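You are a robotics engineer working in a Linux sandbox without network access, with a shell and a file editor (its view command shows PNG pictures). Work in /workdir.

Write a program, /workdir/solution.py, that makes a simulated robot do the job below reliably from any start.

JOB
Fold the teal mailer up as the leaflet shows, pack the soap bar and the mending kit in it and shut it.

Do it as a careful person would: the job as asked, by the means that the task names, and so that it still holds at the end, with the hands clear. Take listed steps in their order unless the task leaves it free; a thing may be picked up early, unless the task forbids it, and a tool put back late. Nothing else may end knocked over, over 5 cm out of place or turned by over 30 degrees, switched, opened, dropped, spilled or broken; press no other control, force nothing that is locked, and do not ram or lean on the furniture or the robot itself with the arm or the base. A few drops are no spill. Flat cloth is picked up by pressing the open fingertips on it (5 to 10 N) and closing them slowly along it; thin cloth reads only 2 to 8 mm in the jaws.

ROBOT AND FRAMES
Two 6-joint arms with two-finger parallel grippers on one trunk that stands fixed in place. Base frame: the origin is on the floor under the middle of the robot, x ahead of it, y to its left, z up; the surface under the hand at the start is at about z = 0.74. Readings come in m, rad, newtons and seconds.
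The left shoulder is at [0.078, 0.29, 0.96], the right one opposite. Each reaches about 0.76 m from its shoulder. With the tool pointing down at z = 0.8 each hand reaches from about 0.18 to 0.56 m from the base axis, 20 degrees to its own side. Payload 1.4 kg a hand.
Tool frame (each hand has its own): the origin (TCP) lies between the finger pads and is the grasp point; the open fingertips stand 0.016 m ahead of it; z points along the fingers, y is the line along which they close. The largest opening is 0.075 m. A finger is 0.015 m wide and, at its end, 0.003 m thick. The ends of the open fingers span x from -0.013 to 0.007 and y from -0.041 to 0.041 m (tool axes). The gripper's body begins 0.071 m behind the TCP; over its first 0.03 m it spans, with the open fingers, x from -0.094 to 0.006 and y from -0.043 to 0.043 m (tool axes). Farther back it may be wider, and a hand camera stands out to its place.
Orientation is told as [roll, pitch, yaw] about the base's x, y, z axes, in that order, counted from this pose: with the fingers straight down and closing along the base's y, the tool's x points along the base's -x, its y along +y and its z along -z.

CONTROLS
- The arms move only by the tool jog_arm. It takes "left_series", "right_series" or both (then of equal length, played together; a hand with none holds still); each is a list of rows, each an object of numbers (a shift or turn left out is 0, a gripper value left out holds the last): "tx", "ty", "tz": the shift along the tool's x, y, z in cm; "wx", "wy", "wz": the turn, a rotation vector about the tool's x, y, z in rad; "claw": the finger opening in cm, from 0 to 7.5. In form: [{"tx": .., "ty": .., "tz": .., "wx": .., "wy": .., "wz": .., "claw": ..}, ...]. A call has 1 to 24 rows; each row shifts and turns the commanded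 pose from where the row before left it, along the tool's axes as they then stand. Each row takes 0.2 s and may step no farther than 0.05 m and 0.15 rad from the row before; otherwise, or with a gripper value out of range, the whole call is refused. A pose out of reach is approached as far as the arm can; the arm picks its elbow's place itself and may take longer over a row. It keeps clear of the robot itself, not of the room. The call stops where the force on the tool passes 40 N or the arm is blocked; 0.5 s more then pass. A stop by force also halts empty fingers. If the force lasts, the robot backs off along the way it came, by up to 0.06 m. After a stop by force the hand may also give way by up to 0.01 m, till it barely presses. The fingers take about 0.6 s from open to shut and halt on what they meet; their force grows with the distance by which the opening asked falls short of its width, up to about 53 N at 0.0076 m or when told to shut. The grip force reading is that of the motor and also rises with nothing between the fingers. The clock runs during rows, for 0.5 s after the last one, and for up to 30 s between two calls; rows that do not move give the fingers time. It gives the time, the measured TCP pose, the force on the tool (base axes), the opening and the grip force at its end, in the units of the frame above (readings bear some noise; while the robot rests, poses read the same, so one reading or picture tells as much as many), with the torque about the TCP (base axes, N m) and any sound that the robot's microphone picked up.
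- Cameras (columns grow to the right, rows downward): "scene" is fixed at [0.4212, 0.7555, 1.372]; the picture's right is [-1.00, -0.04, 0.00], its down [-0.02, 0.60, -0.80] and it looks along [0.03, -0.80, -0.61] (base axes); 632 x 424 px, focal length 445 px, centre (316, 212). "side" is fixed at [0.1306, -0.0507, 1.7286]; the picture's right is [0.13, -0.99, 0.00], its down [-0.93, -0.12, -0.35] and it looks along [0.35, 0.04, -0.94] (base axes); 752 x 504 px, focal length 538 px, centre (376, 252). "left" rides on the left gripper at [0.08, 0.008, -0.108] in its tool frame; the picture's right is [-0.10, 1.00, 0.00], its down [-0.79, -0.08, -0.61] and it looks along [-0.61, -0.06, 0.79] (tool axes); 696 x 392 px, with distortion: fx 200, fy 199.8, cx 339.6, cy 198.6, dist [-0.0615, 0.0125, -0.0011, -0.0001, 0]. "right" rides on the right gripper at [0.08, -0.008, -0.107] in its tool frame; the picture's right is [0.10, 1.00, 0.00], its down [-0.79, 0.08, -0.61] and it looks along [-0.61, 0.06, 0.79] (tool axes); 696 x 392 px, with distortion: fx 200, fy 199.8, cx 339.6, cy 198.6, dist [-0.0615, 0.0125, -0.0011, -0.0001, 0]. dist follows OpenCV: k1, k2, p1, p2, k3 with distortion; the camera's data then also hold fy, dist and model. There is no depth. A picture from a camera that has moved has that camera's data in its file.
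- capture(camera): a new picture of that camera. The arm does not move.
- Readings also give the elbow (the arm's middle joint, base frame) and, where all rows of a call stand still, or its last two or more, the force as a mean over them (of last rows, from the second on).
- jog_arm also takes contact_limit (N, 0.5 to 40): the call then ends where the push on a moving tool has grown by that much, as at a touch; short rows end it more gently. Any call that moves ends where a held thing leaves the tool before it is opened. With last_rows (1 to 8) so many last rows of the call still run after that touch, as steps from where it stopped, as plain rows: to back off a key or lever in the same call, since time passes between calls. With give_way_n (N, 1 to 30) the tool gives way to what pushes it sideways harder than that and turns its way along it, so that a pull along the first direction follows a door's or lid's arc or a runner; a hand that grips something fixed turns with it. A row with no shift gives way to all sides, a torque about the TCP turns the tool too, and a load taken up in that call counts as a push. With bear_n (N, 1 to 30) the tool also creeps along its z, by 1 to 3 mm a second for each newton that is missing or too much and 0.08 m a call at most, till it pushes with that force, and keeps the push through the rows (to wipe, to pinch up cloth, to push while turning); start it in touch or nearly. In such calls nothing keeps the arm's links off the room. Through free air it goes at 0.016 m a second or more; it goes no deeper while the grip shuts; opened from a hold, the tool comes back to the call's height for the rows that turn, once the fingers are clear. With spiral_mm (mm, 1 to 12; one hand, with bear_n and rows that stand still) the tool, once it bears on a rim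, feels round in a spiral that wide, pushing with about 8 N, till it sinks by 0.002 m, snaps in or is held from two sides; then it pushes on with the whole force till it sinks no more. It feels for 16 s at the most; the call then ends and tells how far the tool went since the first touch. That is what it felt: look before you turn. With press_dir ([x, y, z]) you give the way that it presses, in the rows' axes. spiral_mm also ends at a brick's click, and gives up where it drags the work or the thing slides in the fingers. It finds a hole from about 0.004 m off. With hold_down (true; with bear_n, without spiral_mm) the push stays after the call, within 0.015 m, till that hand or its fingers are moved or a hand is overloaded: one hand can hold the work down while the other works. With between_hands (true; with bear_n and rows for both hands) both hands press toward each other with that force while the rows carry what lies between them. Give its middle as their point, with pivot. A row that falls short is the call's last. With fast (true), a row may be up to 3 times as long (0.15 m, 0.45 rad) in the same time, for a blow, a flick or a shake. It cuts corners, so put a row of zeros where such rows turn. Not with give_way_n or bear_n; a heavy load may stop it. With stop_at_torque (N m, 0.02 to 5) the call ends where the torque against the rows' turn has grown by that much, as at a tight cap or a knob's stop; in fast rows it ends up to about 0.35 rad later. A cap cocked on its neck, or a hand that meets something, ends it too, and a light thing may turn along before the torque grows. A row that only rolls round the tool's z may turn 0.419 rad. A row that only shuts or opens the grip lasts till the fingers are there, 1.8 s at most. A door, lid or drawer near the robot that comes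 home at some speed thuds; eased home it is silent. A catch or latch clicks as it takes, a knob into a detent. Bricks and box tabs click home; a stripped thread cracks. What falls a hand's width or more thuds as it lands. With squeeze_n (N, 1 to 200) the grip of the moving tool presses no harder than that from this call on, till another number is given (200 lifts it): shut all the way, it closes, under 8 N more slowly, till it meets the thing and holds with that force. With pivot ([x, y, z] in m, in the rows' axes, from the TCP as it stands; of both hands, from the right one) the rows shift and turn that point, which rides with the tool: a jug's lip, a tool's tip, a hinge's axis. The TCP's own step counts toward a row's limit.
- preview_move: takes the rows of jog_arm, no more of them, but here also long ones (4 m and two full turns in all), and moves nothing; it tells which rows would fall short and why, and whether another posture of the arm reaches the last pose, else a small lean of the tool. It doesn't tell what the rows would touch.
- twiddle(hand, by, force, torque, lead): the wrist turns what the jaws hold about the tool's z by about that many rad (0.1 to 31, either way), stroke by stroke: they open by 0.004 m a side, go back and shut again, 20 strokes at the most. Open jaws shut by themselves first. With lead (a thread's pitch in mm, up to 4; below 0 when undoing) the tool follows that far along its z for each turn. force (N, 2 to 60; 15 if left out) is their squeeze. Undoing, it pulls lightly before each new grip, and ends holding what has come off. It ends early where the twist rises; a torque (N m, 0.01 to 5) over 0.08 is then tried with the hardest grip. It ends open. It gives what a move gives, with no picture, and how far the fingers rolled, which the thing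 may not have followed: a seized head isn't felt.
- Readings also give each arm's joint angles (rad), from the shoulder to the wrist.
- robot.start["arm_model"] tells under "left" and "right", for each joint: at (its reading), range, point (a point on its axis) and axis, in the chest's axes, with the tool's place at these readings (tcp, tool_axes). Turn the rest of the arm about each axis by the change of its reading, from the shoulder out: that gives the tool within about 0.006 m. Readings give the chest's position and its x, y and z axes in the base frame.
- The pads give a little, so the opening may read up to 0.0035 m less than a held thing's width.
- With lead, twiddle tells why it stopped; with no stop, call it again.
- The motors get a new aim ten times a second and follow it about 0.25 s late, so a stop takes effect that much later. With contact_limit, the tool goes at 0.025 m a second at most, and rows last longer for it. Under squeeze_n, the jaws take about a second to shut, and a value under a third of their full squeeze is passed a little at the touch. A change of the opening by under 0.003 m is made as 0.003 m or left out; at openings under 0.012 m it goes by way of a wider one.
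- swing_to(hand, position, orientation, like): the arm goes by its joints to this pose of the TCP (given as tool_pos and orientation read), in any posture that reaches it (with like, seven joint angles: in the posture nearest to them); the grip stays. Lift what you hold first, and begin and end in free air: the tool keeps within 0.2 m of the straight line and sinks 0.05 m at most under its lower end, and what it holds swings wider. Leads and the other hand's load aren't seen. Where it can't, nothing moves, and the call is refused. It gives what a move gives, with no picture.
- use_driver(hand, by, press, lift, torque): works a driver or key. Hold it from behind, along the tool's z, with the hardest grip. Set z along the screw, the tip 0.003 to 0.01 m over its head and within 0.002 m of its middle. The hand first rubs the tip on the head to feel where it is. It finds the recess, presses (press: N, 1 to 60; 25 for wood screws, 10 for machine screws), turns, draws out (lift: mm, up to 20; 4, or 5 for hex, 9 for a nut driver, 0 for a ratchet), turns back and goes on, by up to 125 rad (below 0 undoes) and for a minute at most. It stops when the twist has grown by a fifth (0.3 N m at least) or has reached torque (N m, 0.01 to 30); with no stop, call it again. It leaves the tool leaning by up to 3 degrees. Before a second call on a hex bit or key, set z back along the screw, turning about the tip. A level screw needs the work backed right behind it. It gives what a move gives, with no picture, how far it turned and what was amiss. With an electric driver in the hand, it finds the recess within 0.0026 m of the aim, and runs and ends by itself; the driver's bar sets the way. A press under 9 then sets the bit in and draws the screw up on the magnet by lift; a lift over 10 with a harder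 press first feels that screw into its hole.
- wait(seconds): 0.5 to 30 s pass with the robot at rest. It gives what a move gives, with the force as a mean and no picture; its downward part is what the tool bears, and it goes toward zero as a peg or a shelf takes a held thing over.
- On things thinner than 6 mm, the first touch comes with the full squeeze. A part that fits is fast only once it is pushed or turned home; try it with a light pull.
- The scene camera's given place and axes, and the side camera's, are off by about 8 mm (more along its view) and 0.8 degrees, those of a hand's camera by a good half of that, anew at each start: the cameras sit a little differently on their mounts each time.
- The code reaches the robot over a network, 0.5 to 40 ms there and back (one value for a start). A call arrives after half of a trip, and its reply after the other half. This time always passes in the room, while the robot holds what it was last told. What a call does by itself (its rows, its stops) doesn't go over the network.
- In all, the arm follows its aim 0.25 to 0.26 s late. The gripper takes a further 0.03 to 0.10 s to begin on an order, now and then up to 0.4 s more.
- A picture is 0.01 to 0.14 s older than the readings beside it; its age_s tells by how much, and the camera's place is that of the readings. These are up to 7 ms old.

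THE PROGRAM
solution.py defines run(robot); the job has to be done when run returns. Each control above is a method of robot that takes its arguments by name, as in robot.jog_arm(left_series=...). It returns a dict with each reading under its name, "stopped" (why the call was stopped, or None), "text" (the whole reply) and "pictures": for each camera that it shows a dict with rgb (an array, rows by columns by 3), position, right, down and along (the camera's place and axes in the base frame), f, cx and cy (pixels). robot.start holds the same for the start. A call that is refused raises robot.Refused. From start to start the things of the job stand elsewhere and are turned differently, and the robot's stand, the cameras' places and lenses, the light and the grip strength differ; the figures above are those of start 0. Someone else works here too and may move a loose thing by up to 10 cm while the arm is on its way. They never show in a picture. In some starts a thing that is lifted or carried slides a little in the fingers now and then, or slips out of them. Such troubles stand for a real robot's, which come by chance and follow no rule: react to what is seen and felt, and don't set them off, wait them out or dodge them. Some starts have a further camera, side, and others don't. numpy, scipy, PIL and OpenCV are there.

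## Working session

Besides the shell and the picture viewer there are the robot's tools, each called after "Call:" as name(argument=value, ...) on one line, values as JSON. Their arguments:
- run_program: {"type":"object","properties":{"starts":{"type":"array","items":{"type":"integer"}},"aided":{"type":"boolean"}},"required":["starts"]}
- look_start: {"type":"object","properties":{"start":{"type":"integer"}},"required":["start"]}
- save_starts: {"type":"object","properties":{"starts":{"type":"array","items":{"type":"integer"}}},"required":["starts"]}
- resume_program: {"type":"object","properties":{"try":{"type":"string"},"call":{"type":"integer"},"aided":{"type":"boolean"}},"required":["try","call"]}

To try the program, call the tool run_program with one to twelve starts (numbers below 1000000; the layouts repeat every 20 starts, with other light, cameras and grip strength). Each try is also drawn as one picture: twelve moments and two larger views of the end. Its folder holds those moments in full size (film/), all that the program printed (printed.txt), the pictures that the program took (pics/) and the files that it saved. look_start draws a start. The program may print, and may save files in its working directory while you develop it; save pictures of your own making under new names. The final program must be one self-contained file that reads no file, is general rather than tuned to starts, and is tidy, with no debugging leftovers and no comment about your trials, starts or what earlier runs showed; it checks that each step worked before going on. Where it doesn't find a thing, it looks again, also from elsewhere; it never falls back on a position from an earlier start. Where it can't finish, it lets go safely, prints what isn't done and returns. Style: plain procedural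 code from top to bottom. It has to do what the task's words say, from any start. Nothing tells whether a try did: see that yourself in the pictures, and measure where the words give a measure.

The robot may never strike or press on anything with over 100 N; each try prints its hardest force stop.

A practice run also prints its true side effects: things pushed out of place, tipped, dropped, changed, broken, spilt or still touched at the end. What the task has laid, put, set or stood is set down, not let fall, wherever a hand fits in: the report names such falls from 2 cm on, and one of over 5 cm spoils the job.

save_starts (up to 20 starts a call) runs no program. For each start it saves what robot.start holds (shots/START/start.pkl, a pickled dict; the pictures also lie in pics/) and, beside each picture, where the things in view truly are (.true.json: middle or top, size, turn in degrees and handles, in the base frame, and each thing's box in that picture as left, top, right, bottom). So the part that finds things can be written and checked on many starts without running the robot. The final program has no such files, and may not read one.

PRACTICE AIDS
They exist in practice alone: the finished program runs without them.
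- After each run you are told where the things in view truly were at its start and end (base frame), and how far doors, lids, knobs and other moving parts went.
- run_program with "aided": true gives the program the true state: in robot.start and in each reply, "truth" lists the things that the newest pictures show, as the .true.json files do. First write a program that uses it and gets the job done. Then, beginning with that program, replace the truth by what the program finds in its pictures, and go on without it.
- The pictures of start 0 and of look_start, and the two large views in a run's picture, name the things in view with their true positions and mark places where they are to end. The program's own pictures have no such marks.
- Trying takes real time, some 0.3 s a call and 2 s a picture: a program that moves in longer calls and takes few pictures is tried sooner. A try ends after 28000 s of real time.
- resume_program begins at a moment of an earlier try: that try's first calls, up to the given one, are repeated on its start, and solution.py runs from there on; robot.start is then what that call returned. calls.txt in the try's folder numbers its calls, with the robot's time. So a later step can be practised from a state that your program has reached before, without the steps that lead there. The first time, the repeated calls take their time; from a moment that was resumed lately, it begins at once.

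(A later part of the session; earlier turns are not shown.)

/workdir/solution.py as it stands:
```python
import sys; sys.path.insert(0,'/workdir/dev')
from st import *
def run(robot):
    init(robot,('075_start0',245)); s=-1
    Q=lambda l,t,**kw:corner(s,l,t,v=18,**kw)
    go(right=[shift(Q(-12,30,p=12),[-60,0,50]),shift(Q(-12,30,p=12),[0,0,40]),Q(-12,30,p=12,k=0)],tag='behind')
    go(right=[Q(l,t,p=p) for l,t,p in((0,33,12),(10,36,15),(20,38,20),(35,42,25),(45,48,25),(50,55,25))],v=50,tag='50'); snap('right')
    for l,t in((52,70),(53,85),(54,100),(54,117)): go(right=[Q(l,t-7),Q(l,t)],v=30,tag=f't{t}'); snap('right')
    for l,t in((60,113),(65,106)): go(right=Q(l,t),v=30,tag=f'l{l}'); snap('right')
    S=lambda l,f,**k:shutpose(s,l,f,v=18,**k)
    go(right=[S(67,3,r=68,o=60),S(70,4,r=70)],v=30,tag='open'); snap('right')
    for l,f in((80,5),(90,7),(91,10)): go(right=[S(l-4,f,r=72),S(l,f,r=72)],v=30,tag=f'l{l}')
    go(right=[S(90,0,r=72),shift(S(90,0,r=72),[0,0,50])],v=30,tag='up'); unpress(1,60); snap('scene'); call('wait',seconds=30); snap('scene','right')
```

View /workdir/v/t.png

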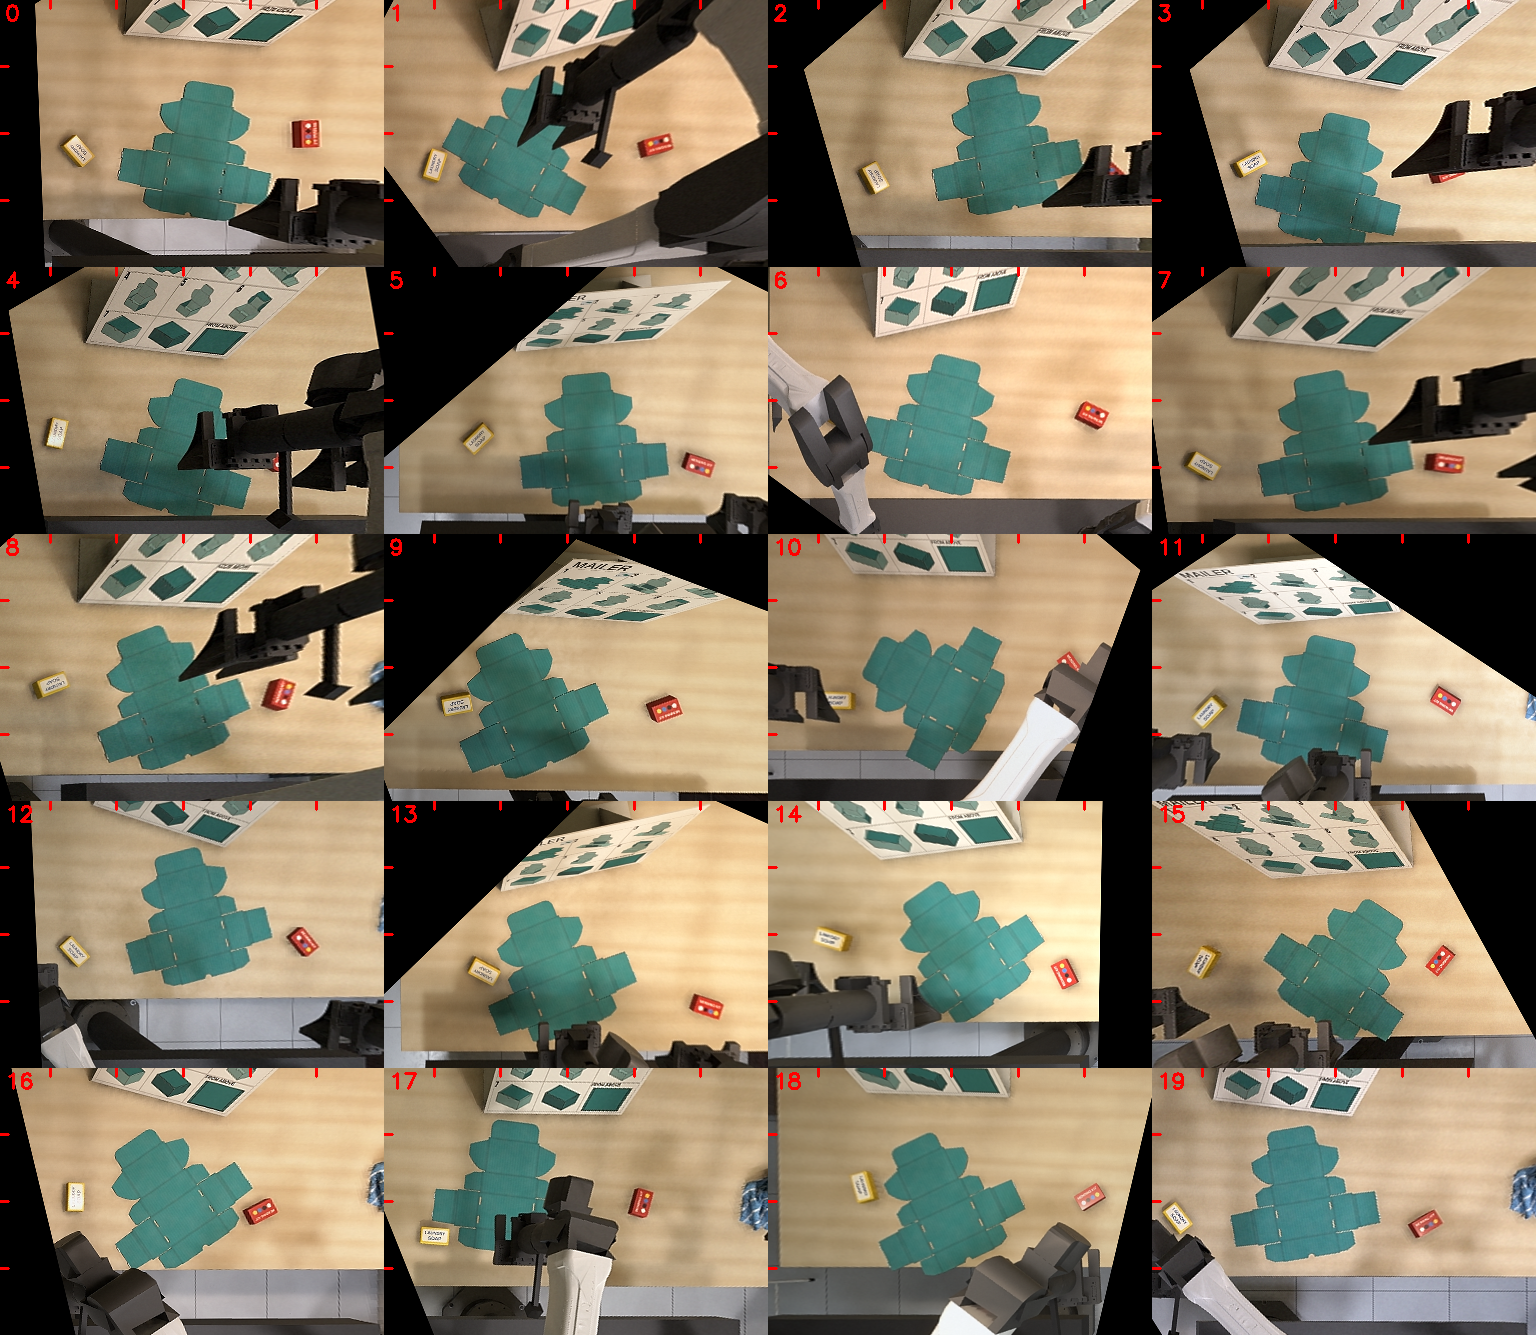

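```bash
cd /workdir; for r in 029 033 051 058 062 065 066 067 069; do echo "== $r"; tail -n +4 runs/${r}_start0/solution.py; cat runs/${r}_start0/log.txt | cut -c1-150 | grep -v 'snap\|look' | sed -E 's/ B\+lid~-?[0-9]+//' | awk 'NR<=26'; done 2>&1 | head -230
```

```text
== 029
    init(robot,('028_start0',17)); sync()
    squeeze_inner()
    pinch_inner(); pitch(); snap('scene',show=False); sync(); back_wall()
#22 down L1,192,6 e-4,0,0 F0,0,-3 R0,-194,5 e-4,-2,-1 F0,0,-1 | | b 0,-0,1 y-0 t0
#23 in L2,184,6 e-3,3,0 F0,-6,-5 R4,-174,7 e-1,7,1 F1,4,-2 | | b 2,5,2 y-0 t0
#24 bend L2,188,34 e-3,0,-2 F0,0,2 R4,-189,34 e-1,0,-1 F0,0,1 | Lt=13 Li=7 Rt=15 Ri=1 | b 2,0,2 y-0 t0
#26 under L0,191,29 e-1,1,-1 F0,-1,0 o26.5 R-2,-192,29 e-2,-2,-1 F0,1,0 o26.2 | Lo=2 Lt=15 Li=8 Ro=3 Rt=18 Ri=3 | b 3,1,2 y-1 t0
#27 pinch L1,194,29 e1,-2,2 F0,1,0 o2.1 R0,-193,29 e0,3,2 F0,0,-1 o2.1 | Lo=2 Lt=20 Li=14 Rt=27 Ri=9 | b 4,2,2 y-1 t1
#28 front L13,191,64 e0,1,1 F1,-3,0 o2.1 R10,-190,65 e-3,0,2 F1,3,0 o2.1 | Lo=-6 Lt=26 Li=17 Ro=-8 Rt=34 Ri=11 F~-18 B~31 | b 27,2,50 y-1 t33
#31 back L40,190,68 e1,0,4 F0,-2,-1 o2.1 R41,-190,68 e2,0,4 F-1,3,-1 o2.1 | Lo=3 Lt=21 Li=13 Rt=28 Ri=8 F~37 B~-7 | b 26,1,42 y-0 t38
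#35 out L-6,242,66 e2,-1,3 F0,1,0 o30.1 R-7,-244,66 e1,-1,2 F0,1,-1 o30.1 | Lo=1 Lt=13 Li=8 Rt=16 Ri=2 F~9 | b 4,4,11 y-0 t10
#39 hold R-30,-65,1 e-5,-3,-2 F1,1,-8 | B=9 Lt=13 Li=8 Rt=16 Ri=2 | b -0,1,1 y0 t0
#40 under L175,117,5 e3,2,1 F0,0,0 | B=9 Rt=16 Ri=2 | b 0,0,1 y0 t0
#41 b17 L178,80,24 e12,10,-3 F-1,-2,1 | B=16 lid=1 Lt=12 Lw=9 Rt=15 Ri=2 | b 10,-6,1 y-9 t0
#42 b30 L149,73,43 e0,5,-4 F0,-1,0 | B=8 Lt=12 Rt=15 Ri=2 | b 12,-7,1 y-10 t0
#44 b50 L118,72,63 e0,4,-2 F1,-2,0 | B=8 Lt=12 Li=7 Rt=15 Ri=2 | b 12,-7,1 y-10 t0
#45 b72 L82,70,63 e-1,2,-3 F1,-1,1 | B=8 Lt=12 Li=7 Rt=15 Ri=2 | b 12,-7,1 y-10 t0
#47 ease L149,68,48 e0,0,1 F1,0,0 | B=8 Lt=12 Rt=15 Ri=2 | b 12,-7,1 y-10 t0
#50 hold R-10,-139,1 e-5,-1,-2 F0,-1,-6 | B=8 Lt=12 Li=7 Rt=15 Ri=2 | b 12,-6,1 y-11 t0
#51 b50 L115,68,63 e-3,0,-2 F1,0,1 | B=8 Lt=12 Li=7 Rt=15 Ri=2 | b 12,-6,1 y-11 t0
#52 b72 L82,69,63 e-2,1,-2 F1,-1,0 | B=8 Lt=12 Li=7 Rt=15 Ri=2 | b 12,-6,1 y-11 t0
#53 b90 L60,69,56 e-2,1,-1 F0,0,0 | B=8 Lt=12 Li=7 Rt=15 Ri=2 | b 12,-6,1 y-11 t0
#54 b115 L38,69,50 e-2,1,0 F0,-1,0 | B=8 Lt=12 Li=7 Rt=15 Ri=2 | b 12,-6,1 y-11 t0
#55 b140 L14,68,34 e-2,0,1 F0,0,0 | B=8 Lt=12 Li=7 Rt=15 Ri=2 | b 12,-6,1 y-11 t0
#58 ease L77,69,45 e-1,1,0 F1,0,0 | B=8 Lt=12 Li=7 Rt=15 Ri=2 | b 12,-6,1 y-11 t0
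== 033
    init(robot,('029_start0',24))
    both(lambda s:W([0,s*245,70],T(s,8,5)),quiet=True); snap('scene',show=False); sync(); back_wall()
#30 pinch R-1,-194,30 e-1,2,3 F0,0,-1 o2.1 | Lt=12 Li=7 Rt=26 Ri=10 Rbe=1 | b -0,3,1 y0 t0
#31 lift R-19,-195,61 e-5,1,-1 F1,0,0 o2.1 | Lt=12 Li=7 Ro=4 Rt=26 Ri=8 Rbe=1 F~-16 B~16 | b -7,-0,30 y0 t17
#32 under L170,62,37 e2,7,-8 F1,-3,0 | Lw=4 Ro=6 Rt=27 Ri=7 Rfe=2 Rbe=1 F~-15 | b -7,-2,32 y0 t17
#34 lower R-6,-196,39 e-3,0,0 F0,0,0 o2.1 | B=2 Lw=4 Ro=7 Rt=33 Ri=11 Rfe=5 Rbe=1 F~-5 | b -4,-4,38 y1 t15
#36 out R-26,-151,111 e-1,-1,1 F1,0,-2 | B=1 Lw=3 Rt=16 Ri=2 Rfe=2 Rbe=1 F~-6 | b -6,-4,39 y1 t14
#38 hold R-23,-17,-3 e-1,-2,-6 F0,-1,-21 | F=1 B=20 lid=6 Lw=41 Rt=15 Rfe=1 Rbe=1 | b -1,-6,1 y-3 t0
#40 b35 L156,58,57 e3,3,-4 F-2,0,2 R-22,-18,-3 e0,-3,-6 F0,-1,-21 | F=1 B=30 lid=7 Lw=39 Rt=15 Rfe=1 Rbe=1 | b -1,-6,1 y-3 t0
#41 b50 L133,60,78 e1,5,-5 F-2,-1,2 R-22,-18,-3 e0,-3,-6 F0,-1,-20 | F=1 B=46 lid=7 Lw=31 Rt=15 Rfe=1 Rbe=1 | b -1,-6,1 y-3 t0
#42 b65 L108,58,92 e1,3,-4 F-3,0,1 R-22,-18,-2 e0,-3,-5 F1,-1,-21 | F=1 B=63 lid=7 Lw=21 Rt=15 Rfe=1 Rbe=1 | b -1,-6,1 y-3 t0
#44 b75 L86,53,97 e-2,3,1 F-2,-2,0 R-21,-18,-2 e1,-3,-5 F1,-1,-20 | F=1 B=76 lid=6 Lw=19 Rt=15 Rfe=1 Rbe=1 | b -1,-6,1 y-3 t0
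#45 b85 L55,41,78 e-13,-4,7 F-2,0,-1 R-21,-18,-2 e1,-3,-5 F2,-1,-20 | F=1 B=95 lid=4 Lt=12 Lw=19 Rfe=1 Rbe=1 | b -1,-6,1 y-3 t0
#46 b100 L21,43,50 e-31,-2,-7 F-1,-1,-3 R-20,-18,-2 e2,-3,-5 F3,-1,-20 | F=1 B=131 Lt=12 Lw=19 Rfe=1 | b -1,-6,1 y-3 t0
#48 b115 L17,44,47 e-20,-1,-7 F-3,0,-4 R-21,-18,-2 e1,-3,-5 F3,-1,-20 | F=1 B=135 lid=-3 Lt=12 Lbe=-1 Lw=19 Rfe=1 Rbe=-1 | b -1,-6,1 y-3 t0
#49 b132 L14,44,43 e-6,-1,-2 F-4,1,-7 R-21,-18,-2 e1,-3,-5 F2,-1,-20 | F=1 B=138 lid=-7 Lt=12 Lbe=-6 Lw=19 Rfe=1 Rbe=-6 | b -1,-6,1 y-3 t0
#52 ease L81,43,52 e-1,-2,3 F0,1,-1 R-22,-19,-3 e0,-4,-6 F0,-1,-21 | F=1 B=79 Lt=12 Lbe=-1 Lw=19 Rt=15 Rfe=1 Rbe=-1 | b -1,-6,1 y-3 t0
== 051
    init(robot,('050_start0',58)); sync()
    go(left=W([-30,170,110],T(1,30,6),0),right=W([-30,-110,110],T(-1,20,6),0),quiet=True)
    move(450); front_wall(); front_wall2()
    go(left=W([-100,160,90],T(1,50,5),0),quiet=True); ears(1)
    go(left=W([-10,160,120],lean(1,25,90,-50),0),right=[shift(des('right'),[0,0,0])[:2],W([-10,-60,90],HF[1],0),W([-60,-170,100],T(-1,50,5),0)],quiet=True)
    press(1,(0,38),lean(1,25,90,-90),20,90); ears(-1); snap('scene')
#61 press L-30,70,4 e-2,2,1 F0,0,-4 R-30,-72,2 e-2,-3,-1 F0,0,-4 | F=1 B=85 Lt=12 Li=7 Lbe=-33 Rt=15 Ri=2 Rfe=1 Rbe=-40 | b 0,0,1 y0 t0
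#62 drag L66,88,4 e0,3,1 F3,-1,-6 R79,-55,3 e-1,-5,0 F3,2,-6 | B=80 Lt=12 Li=7 Lbe=-33 Rt=15 Ri=1 Rfe=1 Rbe=-34 | b 92,17,1 y3 t0
[441.  -3.  -3.]
#67 hold L-82,38,4 e-4,3,1 F1,0,-17 | B=79 Lt=12 Li=7 Rt=15 Ri=1 Rfe=1 Rbe=-34 | b 0,0,2 y0 t0
#70 pinch R0,-195,30 e0,1,3 F0,0,-1 o2.3 | B=79 Lt=12 Li=7 Ro=1 Rt=26 Ri=9 Rfe=1 Rbe=-34 | b 0,-1,1 y0 t0
#71 tw20 R-15,-195,47 e-2,1,3 F1,1,-1 o2.1 | F=20 B=79 Lo=2 Lt=12 Lbe=-33 Ro=2 Rt=27 Ri=8 Rfe=1 Rbe=-34 | b -3,-1,20 y0 t20
#72 tw35 R-29,-195,55 e-4,1,2 F2,1,-1 o2.1 | F=34 B=79 Lo=3 Lt=12 Lbe=-33 Ro=2 Rt=26 Ri=8 Rfe=1 Rbe=-34 | b -10,-2,32 y0 t35
#73 tw52 R-47,-195,58 e-5,1,-1 F2,1,0 o2.1 | F=51 B=83 Lo=3 Lt=12 Lbe=-33 Ro=2 Rt=27 Ri=8 Rfe=1 Rbe=-34 | b -21,-2,44 y0 t52
#75 lower R-17,-194,48 e-3,2,3 F1,0,-1 o2.1 | F=21 B=83 Lo=3 Lt=12 Lbe=-33 Ro=2 Rt=26 Ri=8 Rfe=1 Rbe=-34 | b -3,-1,21 y0 t21
#77 flat R-2,-195,32 e-1,1,3 F1,1,-1 o2.1 | F=21 B=83 Lt=12 Lbe=-33 Ro=2 Rt=26 Ri=8 Rfe=1 Rbe=-34 | b 0,-3,3 y0 t1
#79 out L-142,40,50 e-2,0,0 F1,0,-2 R-7,-131,101 e-2,-1,1 F0,1,-1 | F=21 B=82 lid=-20 Lt=12 Rt=16 Ri=2 Rfe=1 Rbe=-34 | b -1,-1,1 y0 t0
#81 hold R7,-45,-1 e-7,-7,-4 F0,0,-20 | F=21 B=82 lid=-20 Lbe=-33 Rt=16 Ri=2 Rfe=1 Rbe=-34 | b -1,-1,1 y0 t0
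#82 under L-109,34,8 e-3,2,-3 F1,0,-1 | F=21 B=82 lid=-20 Lbe=-33 Rt=16 Ri=2 Rfe=1 Rbe=-34 | b -1,-1,1 y0 t0
#83 f L-15,37,12 e-12,3,-4 F9,0,-30 | F=162 B=82 lid=-20 Lt=12 Lfe=-78 Lbe=-33 Rt=16 Rfe=-78 Rbe=-34 | b 0,-1,1 y0 t0
#84 ease L-77,35,49 e-1,1,0 F0,0,-1 | F=88 B=82 lid=-20 Lt=12 Lfe=-40 Rt=16 Ri=2 Rfe=-40 Rbe=-34 | b 0,-1,1 y0 t0
#89 ear L-42,53,22 e-12,-5,0 F-1,0,0 | F=80 B=82 lid=-20 Lt=12 Lfe=166 Lbe=-33 Rt=16 Rfe=-40 Rbe=-34 | b 0,0,1 y0 t0
#91 ease L-30,110,21 e-3,0,-1 F0,0,0 | F=80 B=82 lid=-20 Lt=12 Li=7 Lfe=85 Lbe=-33 Rt=16 Rfe=-40 Rbe=-34 | b 0,0,1 y0 t0
#94 ear L41,65,28 e9,7,3 F1,-3,-1 | F=80 B=79 Lt=12 Li=7 Lfe=85 Lbe=147 Lw=13 Rt=16 Rfe=-40 Rbe=-34 | b 0,0,1 y0 t0
#96 ease L30,110,24 e0,0,0 F-1,1,0 | F=80 B=79 Lt=12 Li=7 Lfe=85 Lbe=75 Lw=14 Rt=16 Rfe=-40 Rbe=-34 | b 0,0,1 y0 t0
#101 hold L-5,41,3 e-5,3,0 F0,0,-19 | F=81 B=79 lid=-24 Lt=12 Lfe=85 Lbe=75 Lw=14 Rt=16 Ri=2 Rfe=-40 | b 0,0,1 y0 t0
#103 ear R-47,-56,25 e-14,2,0 F-1,1,0 | F=70 B=79 lid=-24 Lt=12 Lfe=85 Lbe=75 Rt=16 Ri=2 Rfe=163 Rbe=-34 | b 0,0,1 y0 t0
#105 ease R-33,-111,25 e-3,-1,-1 F0,1,0 | F=70 B=79 lid=-24 Lt=12 Lfe=85 Lbe=75 Rt=16 Ri=2 Rfe=84 Rbe=-34 | b 0,0,1 y0 t0
#108 ear R43,-60,32 e9,-2,6 F2,2,-1 | F=70 B=63 lid=-24 Lt=12 Lfe=85 Lbe=75 Rt=16 Rfe=84 Rbe=142 | b 0,0,1 y0 t0
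#110 ease R31,-111,25 e0,-1,-1 F0,0,0 | F=70 B=65 Lt=12 Lfe=85 Lbe=75 Rt=16 Ri=2 Rfe=84 Rbe=72 | b 0,0,1 y0 t0
== 058
    init(robot,('051_start0',86)); ears(1); snap('scene'); unpress(-1,90); go(right=W([0,-180,120],T(-1,40,5),0),quiet=True); press(1,(0,38),lean(1,25,90,-90),20,90); ears(-1); snap('scene')
#88 ear L38,53,26 e9,-1,8 F1,-1,0 | F=88 B=79 lid=-21 Lt=12 Lfe=-40 Lbe=155 Lw=16 Rt=16 Rfe=-40 Rbe=-34 | b 0,0,1 y0 t0
#89 ear L49,49,28 e14,-2,11 F1,0,1 | F=88 B=79 lid=-21 Lt=12 Lfe=-40 Lbe=172 Lw=16 Rt=16 Rfe=-40 Rbe=-34 | b 0,0,1 y0 t0
#90 ear L49,49,23 e10,1,7 F4,0,0 | F=88 B=79 lid=-21 Lt=12 Lfe=-40 Lbe=172 Lw=16 Rt=16 Rfe=-40 Rbe=-34 | b 0,0,1 y0 t0
#92 ease L26,111,18 e1,-1,0 F-1,1,1 | F=88 B=79 lid=-21 Lt=12 Li=7 Lfe=-40 Lbe=93 Lw=16 Rt=16 Rfe=-40 Rbe=-34 | b 0,0,1 y0 t0
#95 ear L-42,53,21 e-13,-5,0 F-1,0,0 | F=80 B=79 lid=-21 Lt=12 Li=7 Lfe=167 Lbe=93 Rt=16 Rfe=-40 Rbe=-34 | b 0,0,1 y-1 t0
#96 ease L-30,110,20 e-2,0,-1 F0,0,0 | F=80 B=79 lid=-21 Lt=12 Li=7 Lfe=86 Lbe=93 Rt=16 Rfe=-40 Rbe=-34 | b 0,0,1 y-1 t0
#102 hold L-5,41,3 e-5,3,0 F0,0,-19 | F=81 B=79 lid=-21 Lt=12 Li=7 Lfe=86 Lbe=93 Lw=16 Rt=16 Ri=2 | b 0,0,1 y-1 t0
#104 ear R39,-53,28 e9,1,8 F1,1,0 | F=81 B=68 lid=-21 Lt=12 Lfe=86 Lbe=93 Rt=16 Ri=2 Rfe=-40 Rbe=146 | b 0,0,1 y-1 t0
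#105 ear R52,-52,31 e16,-2,13 F1,1,0 | F=81 B=58 lid=-21 Lt=12 Lfe=86 Lbe=93 Rt=16 Ri=2 Rfe=-40 Rbe=155 | b 0,0,1 y-1 t0
#106 ear R66,-51,36 e26,-4,18 F0,-1,2 | F=81 B=49 lid=-21 Lt=12 Li=7 Lfe=86 Lbe=93 Rt=16 Rfe=-40 Rbe=161 | b 0,0,1 y-1 t0
#108 ease R26,-113,20 e0,-1,0 F0,0,-1 | F=81 B=64 Lt=12 Li=7 Lfe=86 Lbe=93 Rt=16 Ri=2 Rfe=-40 Rbe=85 | b 0,0,1 y-1 t0
#111 ear R-46,-56,24 e-14,2,0 F-1,1,0 | F=71 B=64 lid=-21 Lt=12 Li=7 Lfe=86 Lbe=93 Rt=16 Ri=2 Rfe=164 Rbe=85 | b 0,0,1 y0 t0
#112 ease R-33,-111,24 e-3,-1,0 F0,0,0 | F=71 B=64 lid=-21 Lt=12 Li=7 Lfe=86 Lbe=93 Rt=16 Ri=2 Rfe=84 Rbe=85 | b 0,0,1 y0 t0
== 062
    init(robot,('059_start0',133)); s=-1
    Q=lambda z,o,t,f=0:W([0,s*90,z],T(s,t,22),o,(0,s*f,0),(0,s*o/2,16))
    one(s,[Q(25,36,8),Q(11,38,3)],v=30,w=0.3,tag='deep',squeeze_n=200); snap('right')
    for o in(30,24,18,12,0):
        one(s,Q(11,max(o,9),2)[:2]+(o,),hold=3,tag=f'o{o}'); log(g.r['right_grip_force'])
    snap('right')
    one(s,des('right')[:2]+(40,),hold=3,tag='open'); snap('scene','right')
#134 deep R0,-68,18 e0,3,6 F1,0,-3 o38.0 | F=87 B=88 Lt=12 Lfe=86 Lbe=93 Ro=90 Rt=99 Ri=49 Rfe=90 Rbe=90 Rw=-1 | b 0,0,1 y-1 t0
#136 o30 R2,-74,15 e2,1,4 F0,0,-1 o31.1 | F=87 B=88 Lt=12 Lfe=86 Lbe=93 Ro=90 Rt=99 Ri=59 Rfe=90 Rbe=90 Rw=-1 | b 0,0,1 y-1 t0
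0.5
#137 o24 R2,-76,16 e2,2,5 F0,0,-1 o25.8 | F=87 B=88 Lt=12 Lfe=86 Lbe=93 Ro=89 Rt=98 Ri=63 Rfe=89 Rbe=89 Rw=-1 | b 0,0,1 y-1 t0
8.6
#138 o18 R1,-82,16 e1,-1,5 F0,0,-1 o17.7 | F=87 B=87 Lt=12 Lfe=86 Lbe=93 Ro=90 Rt=80 Ri=99 Rfe=89 Rbe=90 Rw=-1 | b 0,0,1 y-1 t0 heard: click,
#139 o18 R1,-82,16 e1,-1,5 F0,0,-1 o17.7 | F=88 B=88 Lt=12 Lfe=86 Lbe=93 Ro=90 Rt=80 Ri=99 Rfe=90 Rbe=90 Rw=-1 | b 0,0,1 y-1 t0
0.0
#140 o12 R2,-83,15 e2,1,4 F0,0,-1 o12.0 | F=88 B=88 Lt=12 Lfe=86 Lbe=93 Ro=90 Rt=80 Ri=99 Rfe=90 Rbe=90 Rw=-1 | b 0,0,1 y-1 t0
0.4
#141 o0 R2,-84,15 e2,2,4 F0,0,-1 o8.7 | F=88 B=88 Lt=12 Lfe=86 Lbe=93 Ro=90 Rt=81 Ri=99 Rfe=90 Rbe=90 Rw=-1 | b 0,0,2 y-1 t0
52.8
#143 open R-1,-85,13 e0,1,2 F0,0,-1 o39.8 | F=88 B=88 Lt=12 Lfe=86 Lbe=93 Ro=90 Rt=82 Ri=98 Rfe=90 Rbe=90 Rw=-1 | b 0,0,1 y-1 t0
== 065
    init(robot,('064_start0',169))
    Q=lambda s,z,f=0:W([0,s*83,z],T(s,20,15),40,Z(f),(-3,0,16))
    Q=lambda s,z,f=0:W([0,s*83,z],lean(s,20,90,-90),50,Z(f),(-3,0,16))
    both(lambda s:[W([0,s*130,110],lean(s,20,90,-60),50),Q(s,90)],quiet=True)
    both(lambda s:[Q(s,67),Q(s,67,4)],v=40,tag='touch'); snap('scene','left')
    for f in(8,14,20,26): both(lambda s:Q(s,67,f),hold=2,tag=f'f{f}')
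    both(lambda s:[Q(s,67),Q(s,100)],tag='up'); snap('scene')
#171 touch L-1,87,66 e-1,1,0 F0,0,-4 o49.7 R-2,-88,64 e-2,-2,-2 F0,0,-4 o49.5 | Lo=90 Lt=81 Li=99 Lfe=90 Lbe=90 Lw=15 Ro=90 Rt=82 Ri=98 Rfe=90 Rbe=90 
#174 f8 L-1,87,66 e-1,1,0 F0,0,-7 o49.7 R-2,-88,63 e-2,-2,-3 F0,0,-7 o49.2 | F=89 Lo=90 Lt=81 Li=99 Lfe=90 Lbe=90 Lw=15 Ro=90 Rt=82 Ri=98 Rfe=90 Rw=-1
#175 f14 L-2,88,65 e-2,2,-1 F0,0,-13 o49.7 R-2,-89,62 e-2,-3,-4 F0,0,-12 o49.5 | F=89 Lo=90 Lt=81 Li=99 Lfe=90 Lbe=90 Lw=15 Ro=90 Rt=82 Ri=98 Rfe=90 R
#176 f20 L-3,88,63 e-3,3,-3 F0,0,-19 o49.7 R-4,-91,60 e-4,-5,-6 F0,0,-18 o49.5 | F=89 Lo=90 Lt=81 Li=99 Lfe=90 Lbe=90 Lw=15 Ro=90 Rt=82 Ri=98 Rfe=90 R
#177 f26 L-6,90,58 e-6,4,-8 F-1,1,-23 o49.7 R-7,-92,55 e-7,-6,-11 F-1,-1,-22 o49.5 | F=89 Lo=90 Lt=81 Li=99 Lfe=90 Lbe=90 Lw=15 Ro=90 Rt=82 Ri=98 Rfe=
#178 up L-1,87,100 e-1,1,1 F0,0,0 o49.7 R1,-87,100 e1,-1,1 F0,1,0 o49.5 | lid=-22 Lo=90 Lt=81 Li=98 Lfe=90 Lbe=90 Lw=15 Ro=90 Rt=82 Ri=98 Rfe=90 Rw=-1
== 066
    init(robot,('065_start0',179)); sync(); slide(400); both(lambda s:W([0,s*170,140],T(s,0,22),75),quiet=True); pack(1); pack(-1); snap('side'); sync()
    itemhold(-1); wing(1); itemfree(-1); itemhold(1); wing(-1); itemfree(1); snap('scene','side')
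#181 touch L-1,88,66 e-1,2,0 F0,0,-4 o49.7 R-1,-89,64 e-1,-3,-2 F0,0,-3 o49.5 | Lo=90 Lt=81 Li=98 Lfe=90 Lbe=90 Lw=15 Ro=90 Rt=82 Ri=98 Rfe=90 Rbe=90 
#182 slide L-47,89,66 e-2,1,0 F-2,0,-4 o49.5 R-39,-85,65 e-3,-2,-1 F-2,0,-3 o49.7 | Lo=90 Lt=81 Li=98 Lfe=90 Lbe=90 Lw=15 Ro=90 Rt=82 Ri=98 Rfe=90 Rbe
[401.  -1.  -1.]
#187 down L38,329,2 e-3,0,-2 F0,0,1 o73.6 | F=89 B=89 lid=-22 Lo=90 Lbe=90 Ro=90 Rt=82 Ri=98 Rfe=90 Rbe=90 Rw=-1 | b 0,0,1 y0 t0
#188 grip L39,330,2 e-3,0,-2 F0,0,1 o49.7 | F=89 B=89 lid=-22 Lo=90 Lbe=90 Ro=90 Rt=82 Ri=98 Rfe=90 Rbe=90 Rw=-1 | b 0,0,1 y0 t0
#189 carry L0,33,32 e-5,3,-5 F0,0,2 o49.7 | F=89 B=89 lid=-21 Lo=90 Lt=81 Li=98 Lfe=90 Lbe=90 Lw=16 Rt=82 Ri=98 Rw=-1 | b 1,-9,1 y-2 t0
#191 set L1,31,7 e-3,1,0 F0,0,-2 o49.7 | F=89 B=89 Lo=90 Lt=81 Li=98 Lfe=90 Lbe=90 Ro=90 Rt=82 Ri=98 Rfe=90 Rw=-1 | b -2,-3,1 y-5 t0
#192 open L2,30,7 e-2,0,0 F0,0,0 o57.5 | F=89 B=89 Lo=90 Lt=81 Li=98 Lfe=90 Lbe=90 Ro=90 Ri=98 Rfe=90 Rbe=90 Rw=-1 | b -4,2,1 y-7 t0
#195 down R93,-329,4 e-3,2,0 F0,0,0 o73.6 | F=89 B=89 lid=-22 Lo=90 Lt=81 Li=98 Lfe=90 Lbe=90 Lw=16 Rbe=90 Rw=-1 | b -4,2,1 y-7 t0
#196 grip R94,-331,4 e-2,0,0 F0,0,0 o46.5 | F=89 B=89 lid=-22 Lo=90 Lt=81 Li=98 Lfe=90 Lbe=90 Lw=16 Rbe=90 Rw=-1 | b -4,2,1 y-7 t0
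#197 carry R2,-31,66 e-2,-1,29 F5,3,-13 o46.5 | F=89 B=90 lid=-20 Lo=90 Lt=81 Lw=16 Ro=90 Rt=90 Ri=89 Rfe=90 Rbe=90 Rw=1 | b -4,40,1 y1 t0
#199 set R1,-30,58 e-3,0,51 F9,5,-27 o46.7 | F=89 B=90 lid=-20 Lo=90 Lt=81 Lw=16 Ro=90 Rt=94 Ri=86 Rfe=90 Rbe=90 Rw=1 | b -4,40,1 y1 t0
#200 open R-3,-37,5 e-7,-7,-2 F1,1,-1 o56.6 | F=89 B=90 Lo=90 Lt=81 Li=98 Lw=16 Ro=90 Rt=93 Ri=86 Rfe=90 Rbe=90 Rw=1 | b -4,40,1 y1 t0
#204 hold R-27,-42,3 e-15,-12,-19 F-1,-1,-14 | F=88 B=90 Lo=90 Lt=81 Li=98 Lfe=90 Lw=16 Ro=90 Rt=93 Ri=87 Rfe=90 Rbe=90 | b -2,-1,6 y0 t5
UNREACHABLE left 0 0.06955737745177484 [ -11.6   59.    56.8   87.4   26.  -101.4]
== 067
    init(robot,('066_start0',184)); sync(); both(lambda s:W([-30,s*170,140],T(s,0,22),75),quiet=True); pack(1); pack(-1); snap('side'); sync()
    itemhold(-1); wing(1); itemfree(-1); itemhold(1); wing(-1); itemfree(1); snap('scene','side')
#187 down L39,329,2 e-3,-1,-2 F0,0,0 o73.6 | F=89 B=89 lid=-22 Lo=90 Lt=81 Li=98 Ro=90 Rt=82 Ri=98 Rfe=90 Rw=-1 | b 0,0,1 y0 t0
#188 grip L38,331,2 e-3,1,-2 F0,0,1 o49.7 | F=89 B=89 lid=-22 Lo=90 Lt=81 Li=98 Ro=90 Rt=82 Ri=98 Rfe=90 Rw=-1 | b 0,0,1 y0 t0
#189 carry L0,31,33 e-4,1,-4 F0,0,1 o49.7 | F=89 B=89 lid=-22 Lo=90 Lt=81 Li=98 Lfe=90 Lw=15 Ro=90 Rt=82 Ri=98 Rfe=90 | b 0,0,1 y0 t0
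#191 set L3,28,11 e-1,-2,4 F1,0,-4 o49.7 | F=89 B=89 lid=-22 Lo=90 Lt=81 Li=98 Lfe=90 Lw=15 Ro=90 Rt=82 Ri=98 Rfe=90 | b 0,0,1 y0 t0
#192 open L2,29,7 e-2,-1,0 F0,0,0 o57.5 | F=89 B=89 lid=-22 Lo=90 Lt=81 Li=98 Lfe=90 Lw=15 Ro=90 Rt=82 Ri=98 Rfe=90 | b -0,1,1 y0 t0
#195 down R92,-330,4 e-4,2,0 F0,0,0 o73.4 | F=89 B=89 lid=-22 Lo=90 Lt=81 Li=98 Lfe=90 Lw=15 Ro=90 Ri=98 Rw=-1 | b -0,1,1 y0 t0
#196 grip R92,-331,4 e-3,1,0 F0,0,0 o46.5 | F=89 B=89 lid=-22 Lo=90 Lt=81 Li=98 Lfe=90 Lw=15 Ro=90 Ri=98 Rw=-1 | b -0,1,1 y0 t0
#197 carry R-1,-29,34 e-5,1,-3 F0,0,0 o46.5 | F=89 B=89 lid=-22 Lo=90 Lt=81 Li=98 Lfe=90 Ro=90 Rt=82 Ri=98 Rfe=90 Rw=-1 | b -0,1,1 y0 t0
#199 set R-1,-30,5 e-5,0,-2 F0,0,-2 o46.5 | F=89 B=89 lid=-22 Lo=90 Lt=81 Li=98 Lfe=90 Lw=15 Ro=90 Rt=82 Ri=98 Rfe=90 | b -0,1,1 y0 t0
#200 open R1,-29,5 e-3,2,-2 F0,-1,0 o56.4 | F=89 B=89 lid=-22 Lo=90 Lt=81 Li=98 Lfe=90 Lw=15 Ro=90 Rt=82 Ri=98 Rfe=90 | b -1,-1,1 y1 t0
#204 hold R-19,-36,17 e-7,-6,-5 F0,0,-19 | F=89 B=89 lid=-22 Lo=90 Lt=81 Li=98 Lfe=90 Lw=15 Ro=90 Rt=82 Ri=98 Rfe=90 | b 0,0,1 y0 t0
#206 w90 L56,76,128 e-1,-4,1 F0,-1,1 o55.7 | F=90 B=91 lid=-18 Lo=90 Lt=81 Li=98 Lw=94 Ro=90 Rt=82 Ri=97 Rfe=90 | b 0,0,1 y0 t0
#208 w145 L76,47,126 e7,1,1 F1,-1,-1 o41.9 | F=90 B=90 lid=-27 Lt=81 Li=98 Lfe=90 Lw=137 Ro=90 Rt=82 Ri=97 Rfe=90 | b 0,0,1 y0 t0
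#209 w L74,47,125 e3,2,1 F0,-1,0 o29.9 | F=90 B=90 lid=-25 Lo=90 Lt=81 Li=98 Lw=145 Ro=90 Rt=82 Ri=97 Rfe=90 | b 0,0,1 y0 t0
#210 pinch L73,46,126 e1,1,2 F0,-1,0 o6.2 | F=90 B=90 lid=-18 Lo=90 Lt=81 Li=98 Lw=172 Ro=90 Rt=82 Ri=97 Rfe=90 | b 0,0,1 y0 t0
#212 ease L61,83,127 e-1,0,0 F0,0,0 o57.3 | F=90 B=90 lid=-21 Lo=90 Lt=81 Li=98 Lw=92 Ro=90 Rt=82 Ri=97 Rfe=90 | b 0,0,1 y0 t0
#217 hold L-18,35,22 e-6,5,0 F2,-1,-23 | F=90 B=90 lid=-21 Lo=90 Lt=81 Li=98 Lfe=90 Lw=92 Ro=90 Rt=82 Ri=97 Rfe=90 | b 0,0,1 y0 t0
#219 w90 R65,-79,130 e8,1,2 F-2,2,0 o55.9 | F=90 B=91 lid=13 Lo=90 Lt=81 Li=98 Lfe=90 Lw=92 Ro=90 Rt=82 Ri=97 Rw=21 | b 1,0,1 y0 t0
#221 w145 R80,-44,126 e11,2,1 F0,0,0 o42.1 | F=90 B=91 lid=3 Lo=90 Lt=81 Li=98 Lfe=90 Lw=92 Rt=82 Ri=97 Rw=17 | b 1,0,1 y0 t0
#222 w R76,-45,123 e4,0,-1 F-1,0,0 o30.1 | F=90 B=91 lid=3 Lo=90 Lt=81 Li=98 Lfe=90 Lw=92 Rt=82 Ri=97 Rw=17 | b 1,0,1 y0 t0
#223 pinch R75,-45,123 e4,0,-1 F0,0,0 | F=90 B=91 lid=3 Lo=90 Lt=81 Li=98 Lfe=90 Lw=92 Rt=82 Ri=97 Rw=17 | b 1,0,1 y0 t0
#225 ease R67,-83,129 e4,0,2 F-1,0,0 o56.8 | F=90 B=91 lid=13 Lo=90 Lt=81 Li=98 Lfe=90 Lw=92 Ro=90 Rt=82 Ri=97 Rw=17 | b 1,0,1 y0 t0
== 069
    init(robot,('067_start0',217)); s=-1
    Q=lambda *a,**k:wingpose(s,*a,**dict(dict(r=42,a=57,k=0.9),**k)); p=Q(-20,-21,k=0,ho=-5)
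    one(s,[shift(p,[-60,s*60,10])+(0,),shift(p,[0,s*40,0])+(0,),p],quiet=True)
    for b,la,o in((10,-8,0),(25,2,0),(45,8,20),(70,7,50),(90,3,60),(105,-3,58),(120,-10,50),(135,-14,42)): one(s,Q(b,la,o=o,k=0.9 if b<100 else 0.6),v=50,w=0.3,tag=f'w{b},{la}')
    p=Q(172,-14,o=6,r=35,k=0,off=0); one(s,p[:2]+(30,),v=30,tag='w'); one(s,p[:2]+(0,),hold=3,tag='pinch')
    one(s,[Q(145,-14,o=42,k=0.2),Q(130,-14,o=52,k=0.2),Q(110,-14,o=60,k=0.1),Q(85,-14,o=60,k=0)],v=30,tag='ease')
    p=des(H[s<0]); one(s,[shift(p,[0,s*60,10]),W([-20,s*170,140],T(s,20,22),0)],quiet=True); itemfree(1); snap('side')
#219 w10,-8 R54,-119,119 e-4,0,-2 F-1,0,0 | F=90 B=91 lid=-6 Lo=90 Lt=81 Li=98 Lw=92 Ro=90 Rt=82 Ri=97 Rbe=90 Rw=10 | b 1,0,1 y-1 t0
#220 w25,2 R36,-116,120 e-1,0,-1 F-2,1,0 | F=90 B=91 lid=7 Lo=90 Lt=81 Li=98 Lw=92 Ro=90 Rt=82 Ri=97 Rbe=90 Rw=15 | b 1,0,1 y-1 t0
#221 w45,8 R23,-107,117 e-6,2,-2 F-1,2,0 o20.5 | F=90 B=91 lid=14 Lo=90 Lt=81 Li=98 Lw=92 Ro=90 Rt=82 Ri=97 Rbe=90 Rw=43 | b 1,0,1 y-1 t0
#222 w70,7 R27,-88,120 e-7,6,1 F0,1,1 o49.9 | F=90 B=91 lid=7 Lo=90 Lt=81 Li=98 Lw=92 Ro=90 Rt=82 Ri=97 Rbe=90 Rw=78 | b 1,0,1 y-1 t0
#223 w90,3 R34,-70,123 e-5,10,3 F0,1,1 o60.0 | F=90 B=91 Lo=90 Lt=81 Li=98 Lw=92 Ro=90 Rt=82 Ri=97 Rbe=90 Rw=100 | b 1,0,1 y-1 t0
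#224 w105,-3 R43,-63,126 e-1,6,4 F0,1,0 o57.0 | F=90 B=90 lid=-3 Lo=90 Lt=81 Li=98 Lw=92 Rt=82 Ri=97 Rbe=90 Rw=111 | b 1,0,1 y-1 t0
#225 w120,-10 R55,-54,126 e4,5,3 F1,1,0 o50.4 | F=90 B=90 lid=-8 Lo=90 Lt=81 Li=98 Lw=92 Rt=82 Ri=97 Rbe=90 Rw=128 | b 1,0,1 y-1 t0
#226 w135,-14 R65,-47,124 e8,3,2 F1,1,0 o42.3 | F=90 B=89 lid=-11 Lo=90 Lt=81 Li=98 Lw=92 Rt=82 Ri=97 Rbe=90 Rw=144 | b 1,0,1 y-1 t0
#227 w R67,-43,122 e1,-1,2 F0,1,0 o30.4 | F=90 B=88 lid=-13 Lo=90 Lt=81 Li=98 Lw=92 Rt=82 Ri=97 Rbe=90 Rw=154 | b 1,0,1 y-1 t0
#228 pinch R66,-42,122 e0,0,2 F1,0,0 o6.7 | F=90 B=88 lid=-12 Lo=90 Lt=81 Li=98 Lw=92 Rt=82 Ri=97 Rbe=90 Rw=172 | b 1,0,1 y-1 t0
#229 ease R57,-84,122 e0,0,-1 F0,0,0 o59.8 | F=90 B=89 lid=-3 Lo=90 Lt=81 Li=98 Lw=92 Ro=90 Rt=82 Ri=97 Rbe=90 Rw=92 | b 1,0,1 y-1 t0
```

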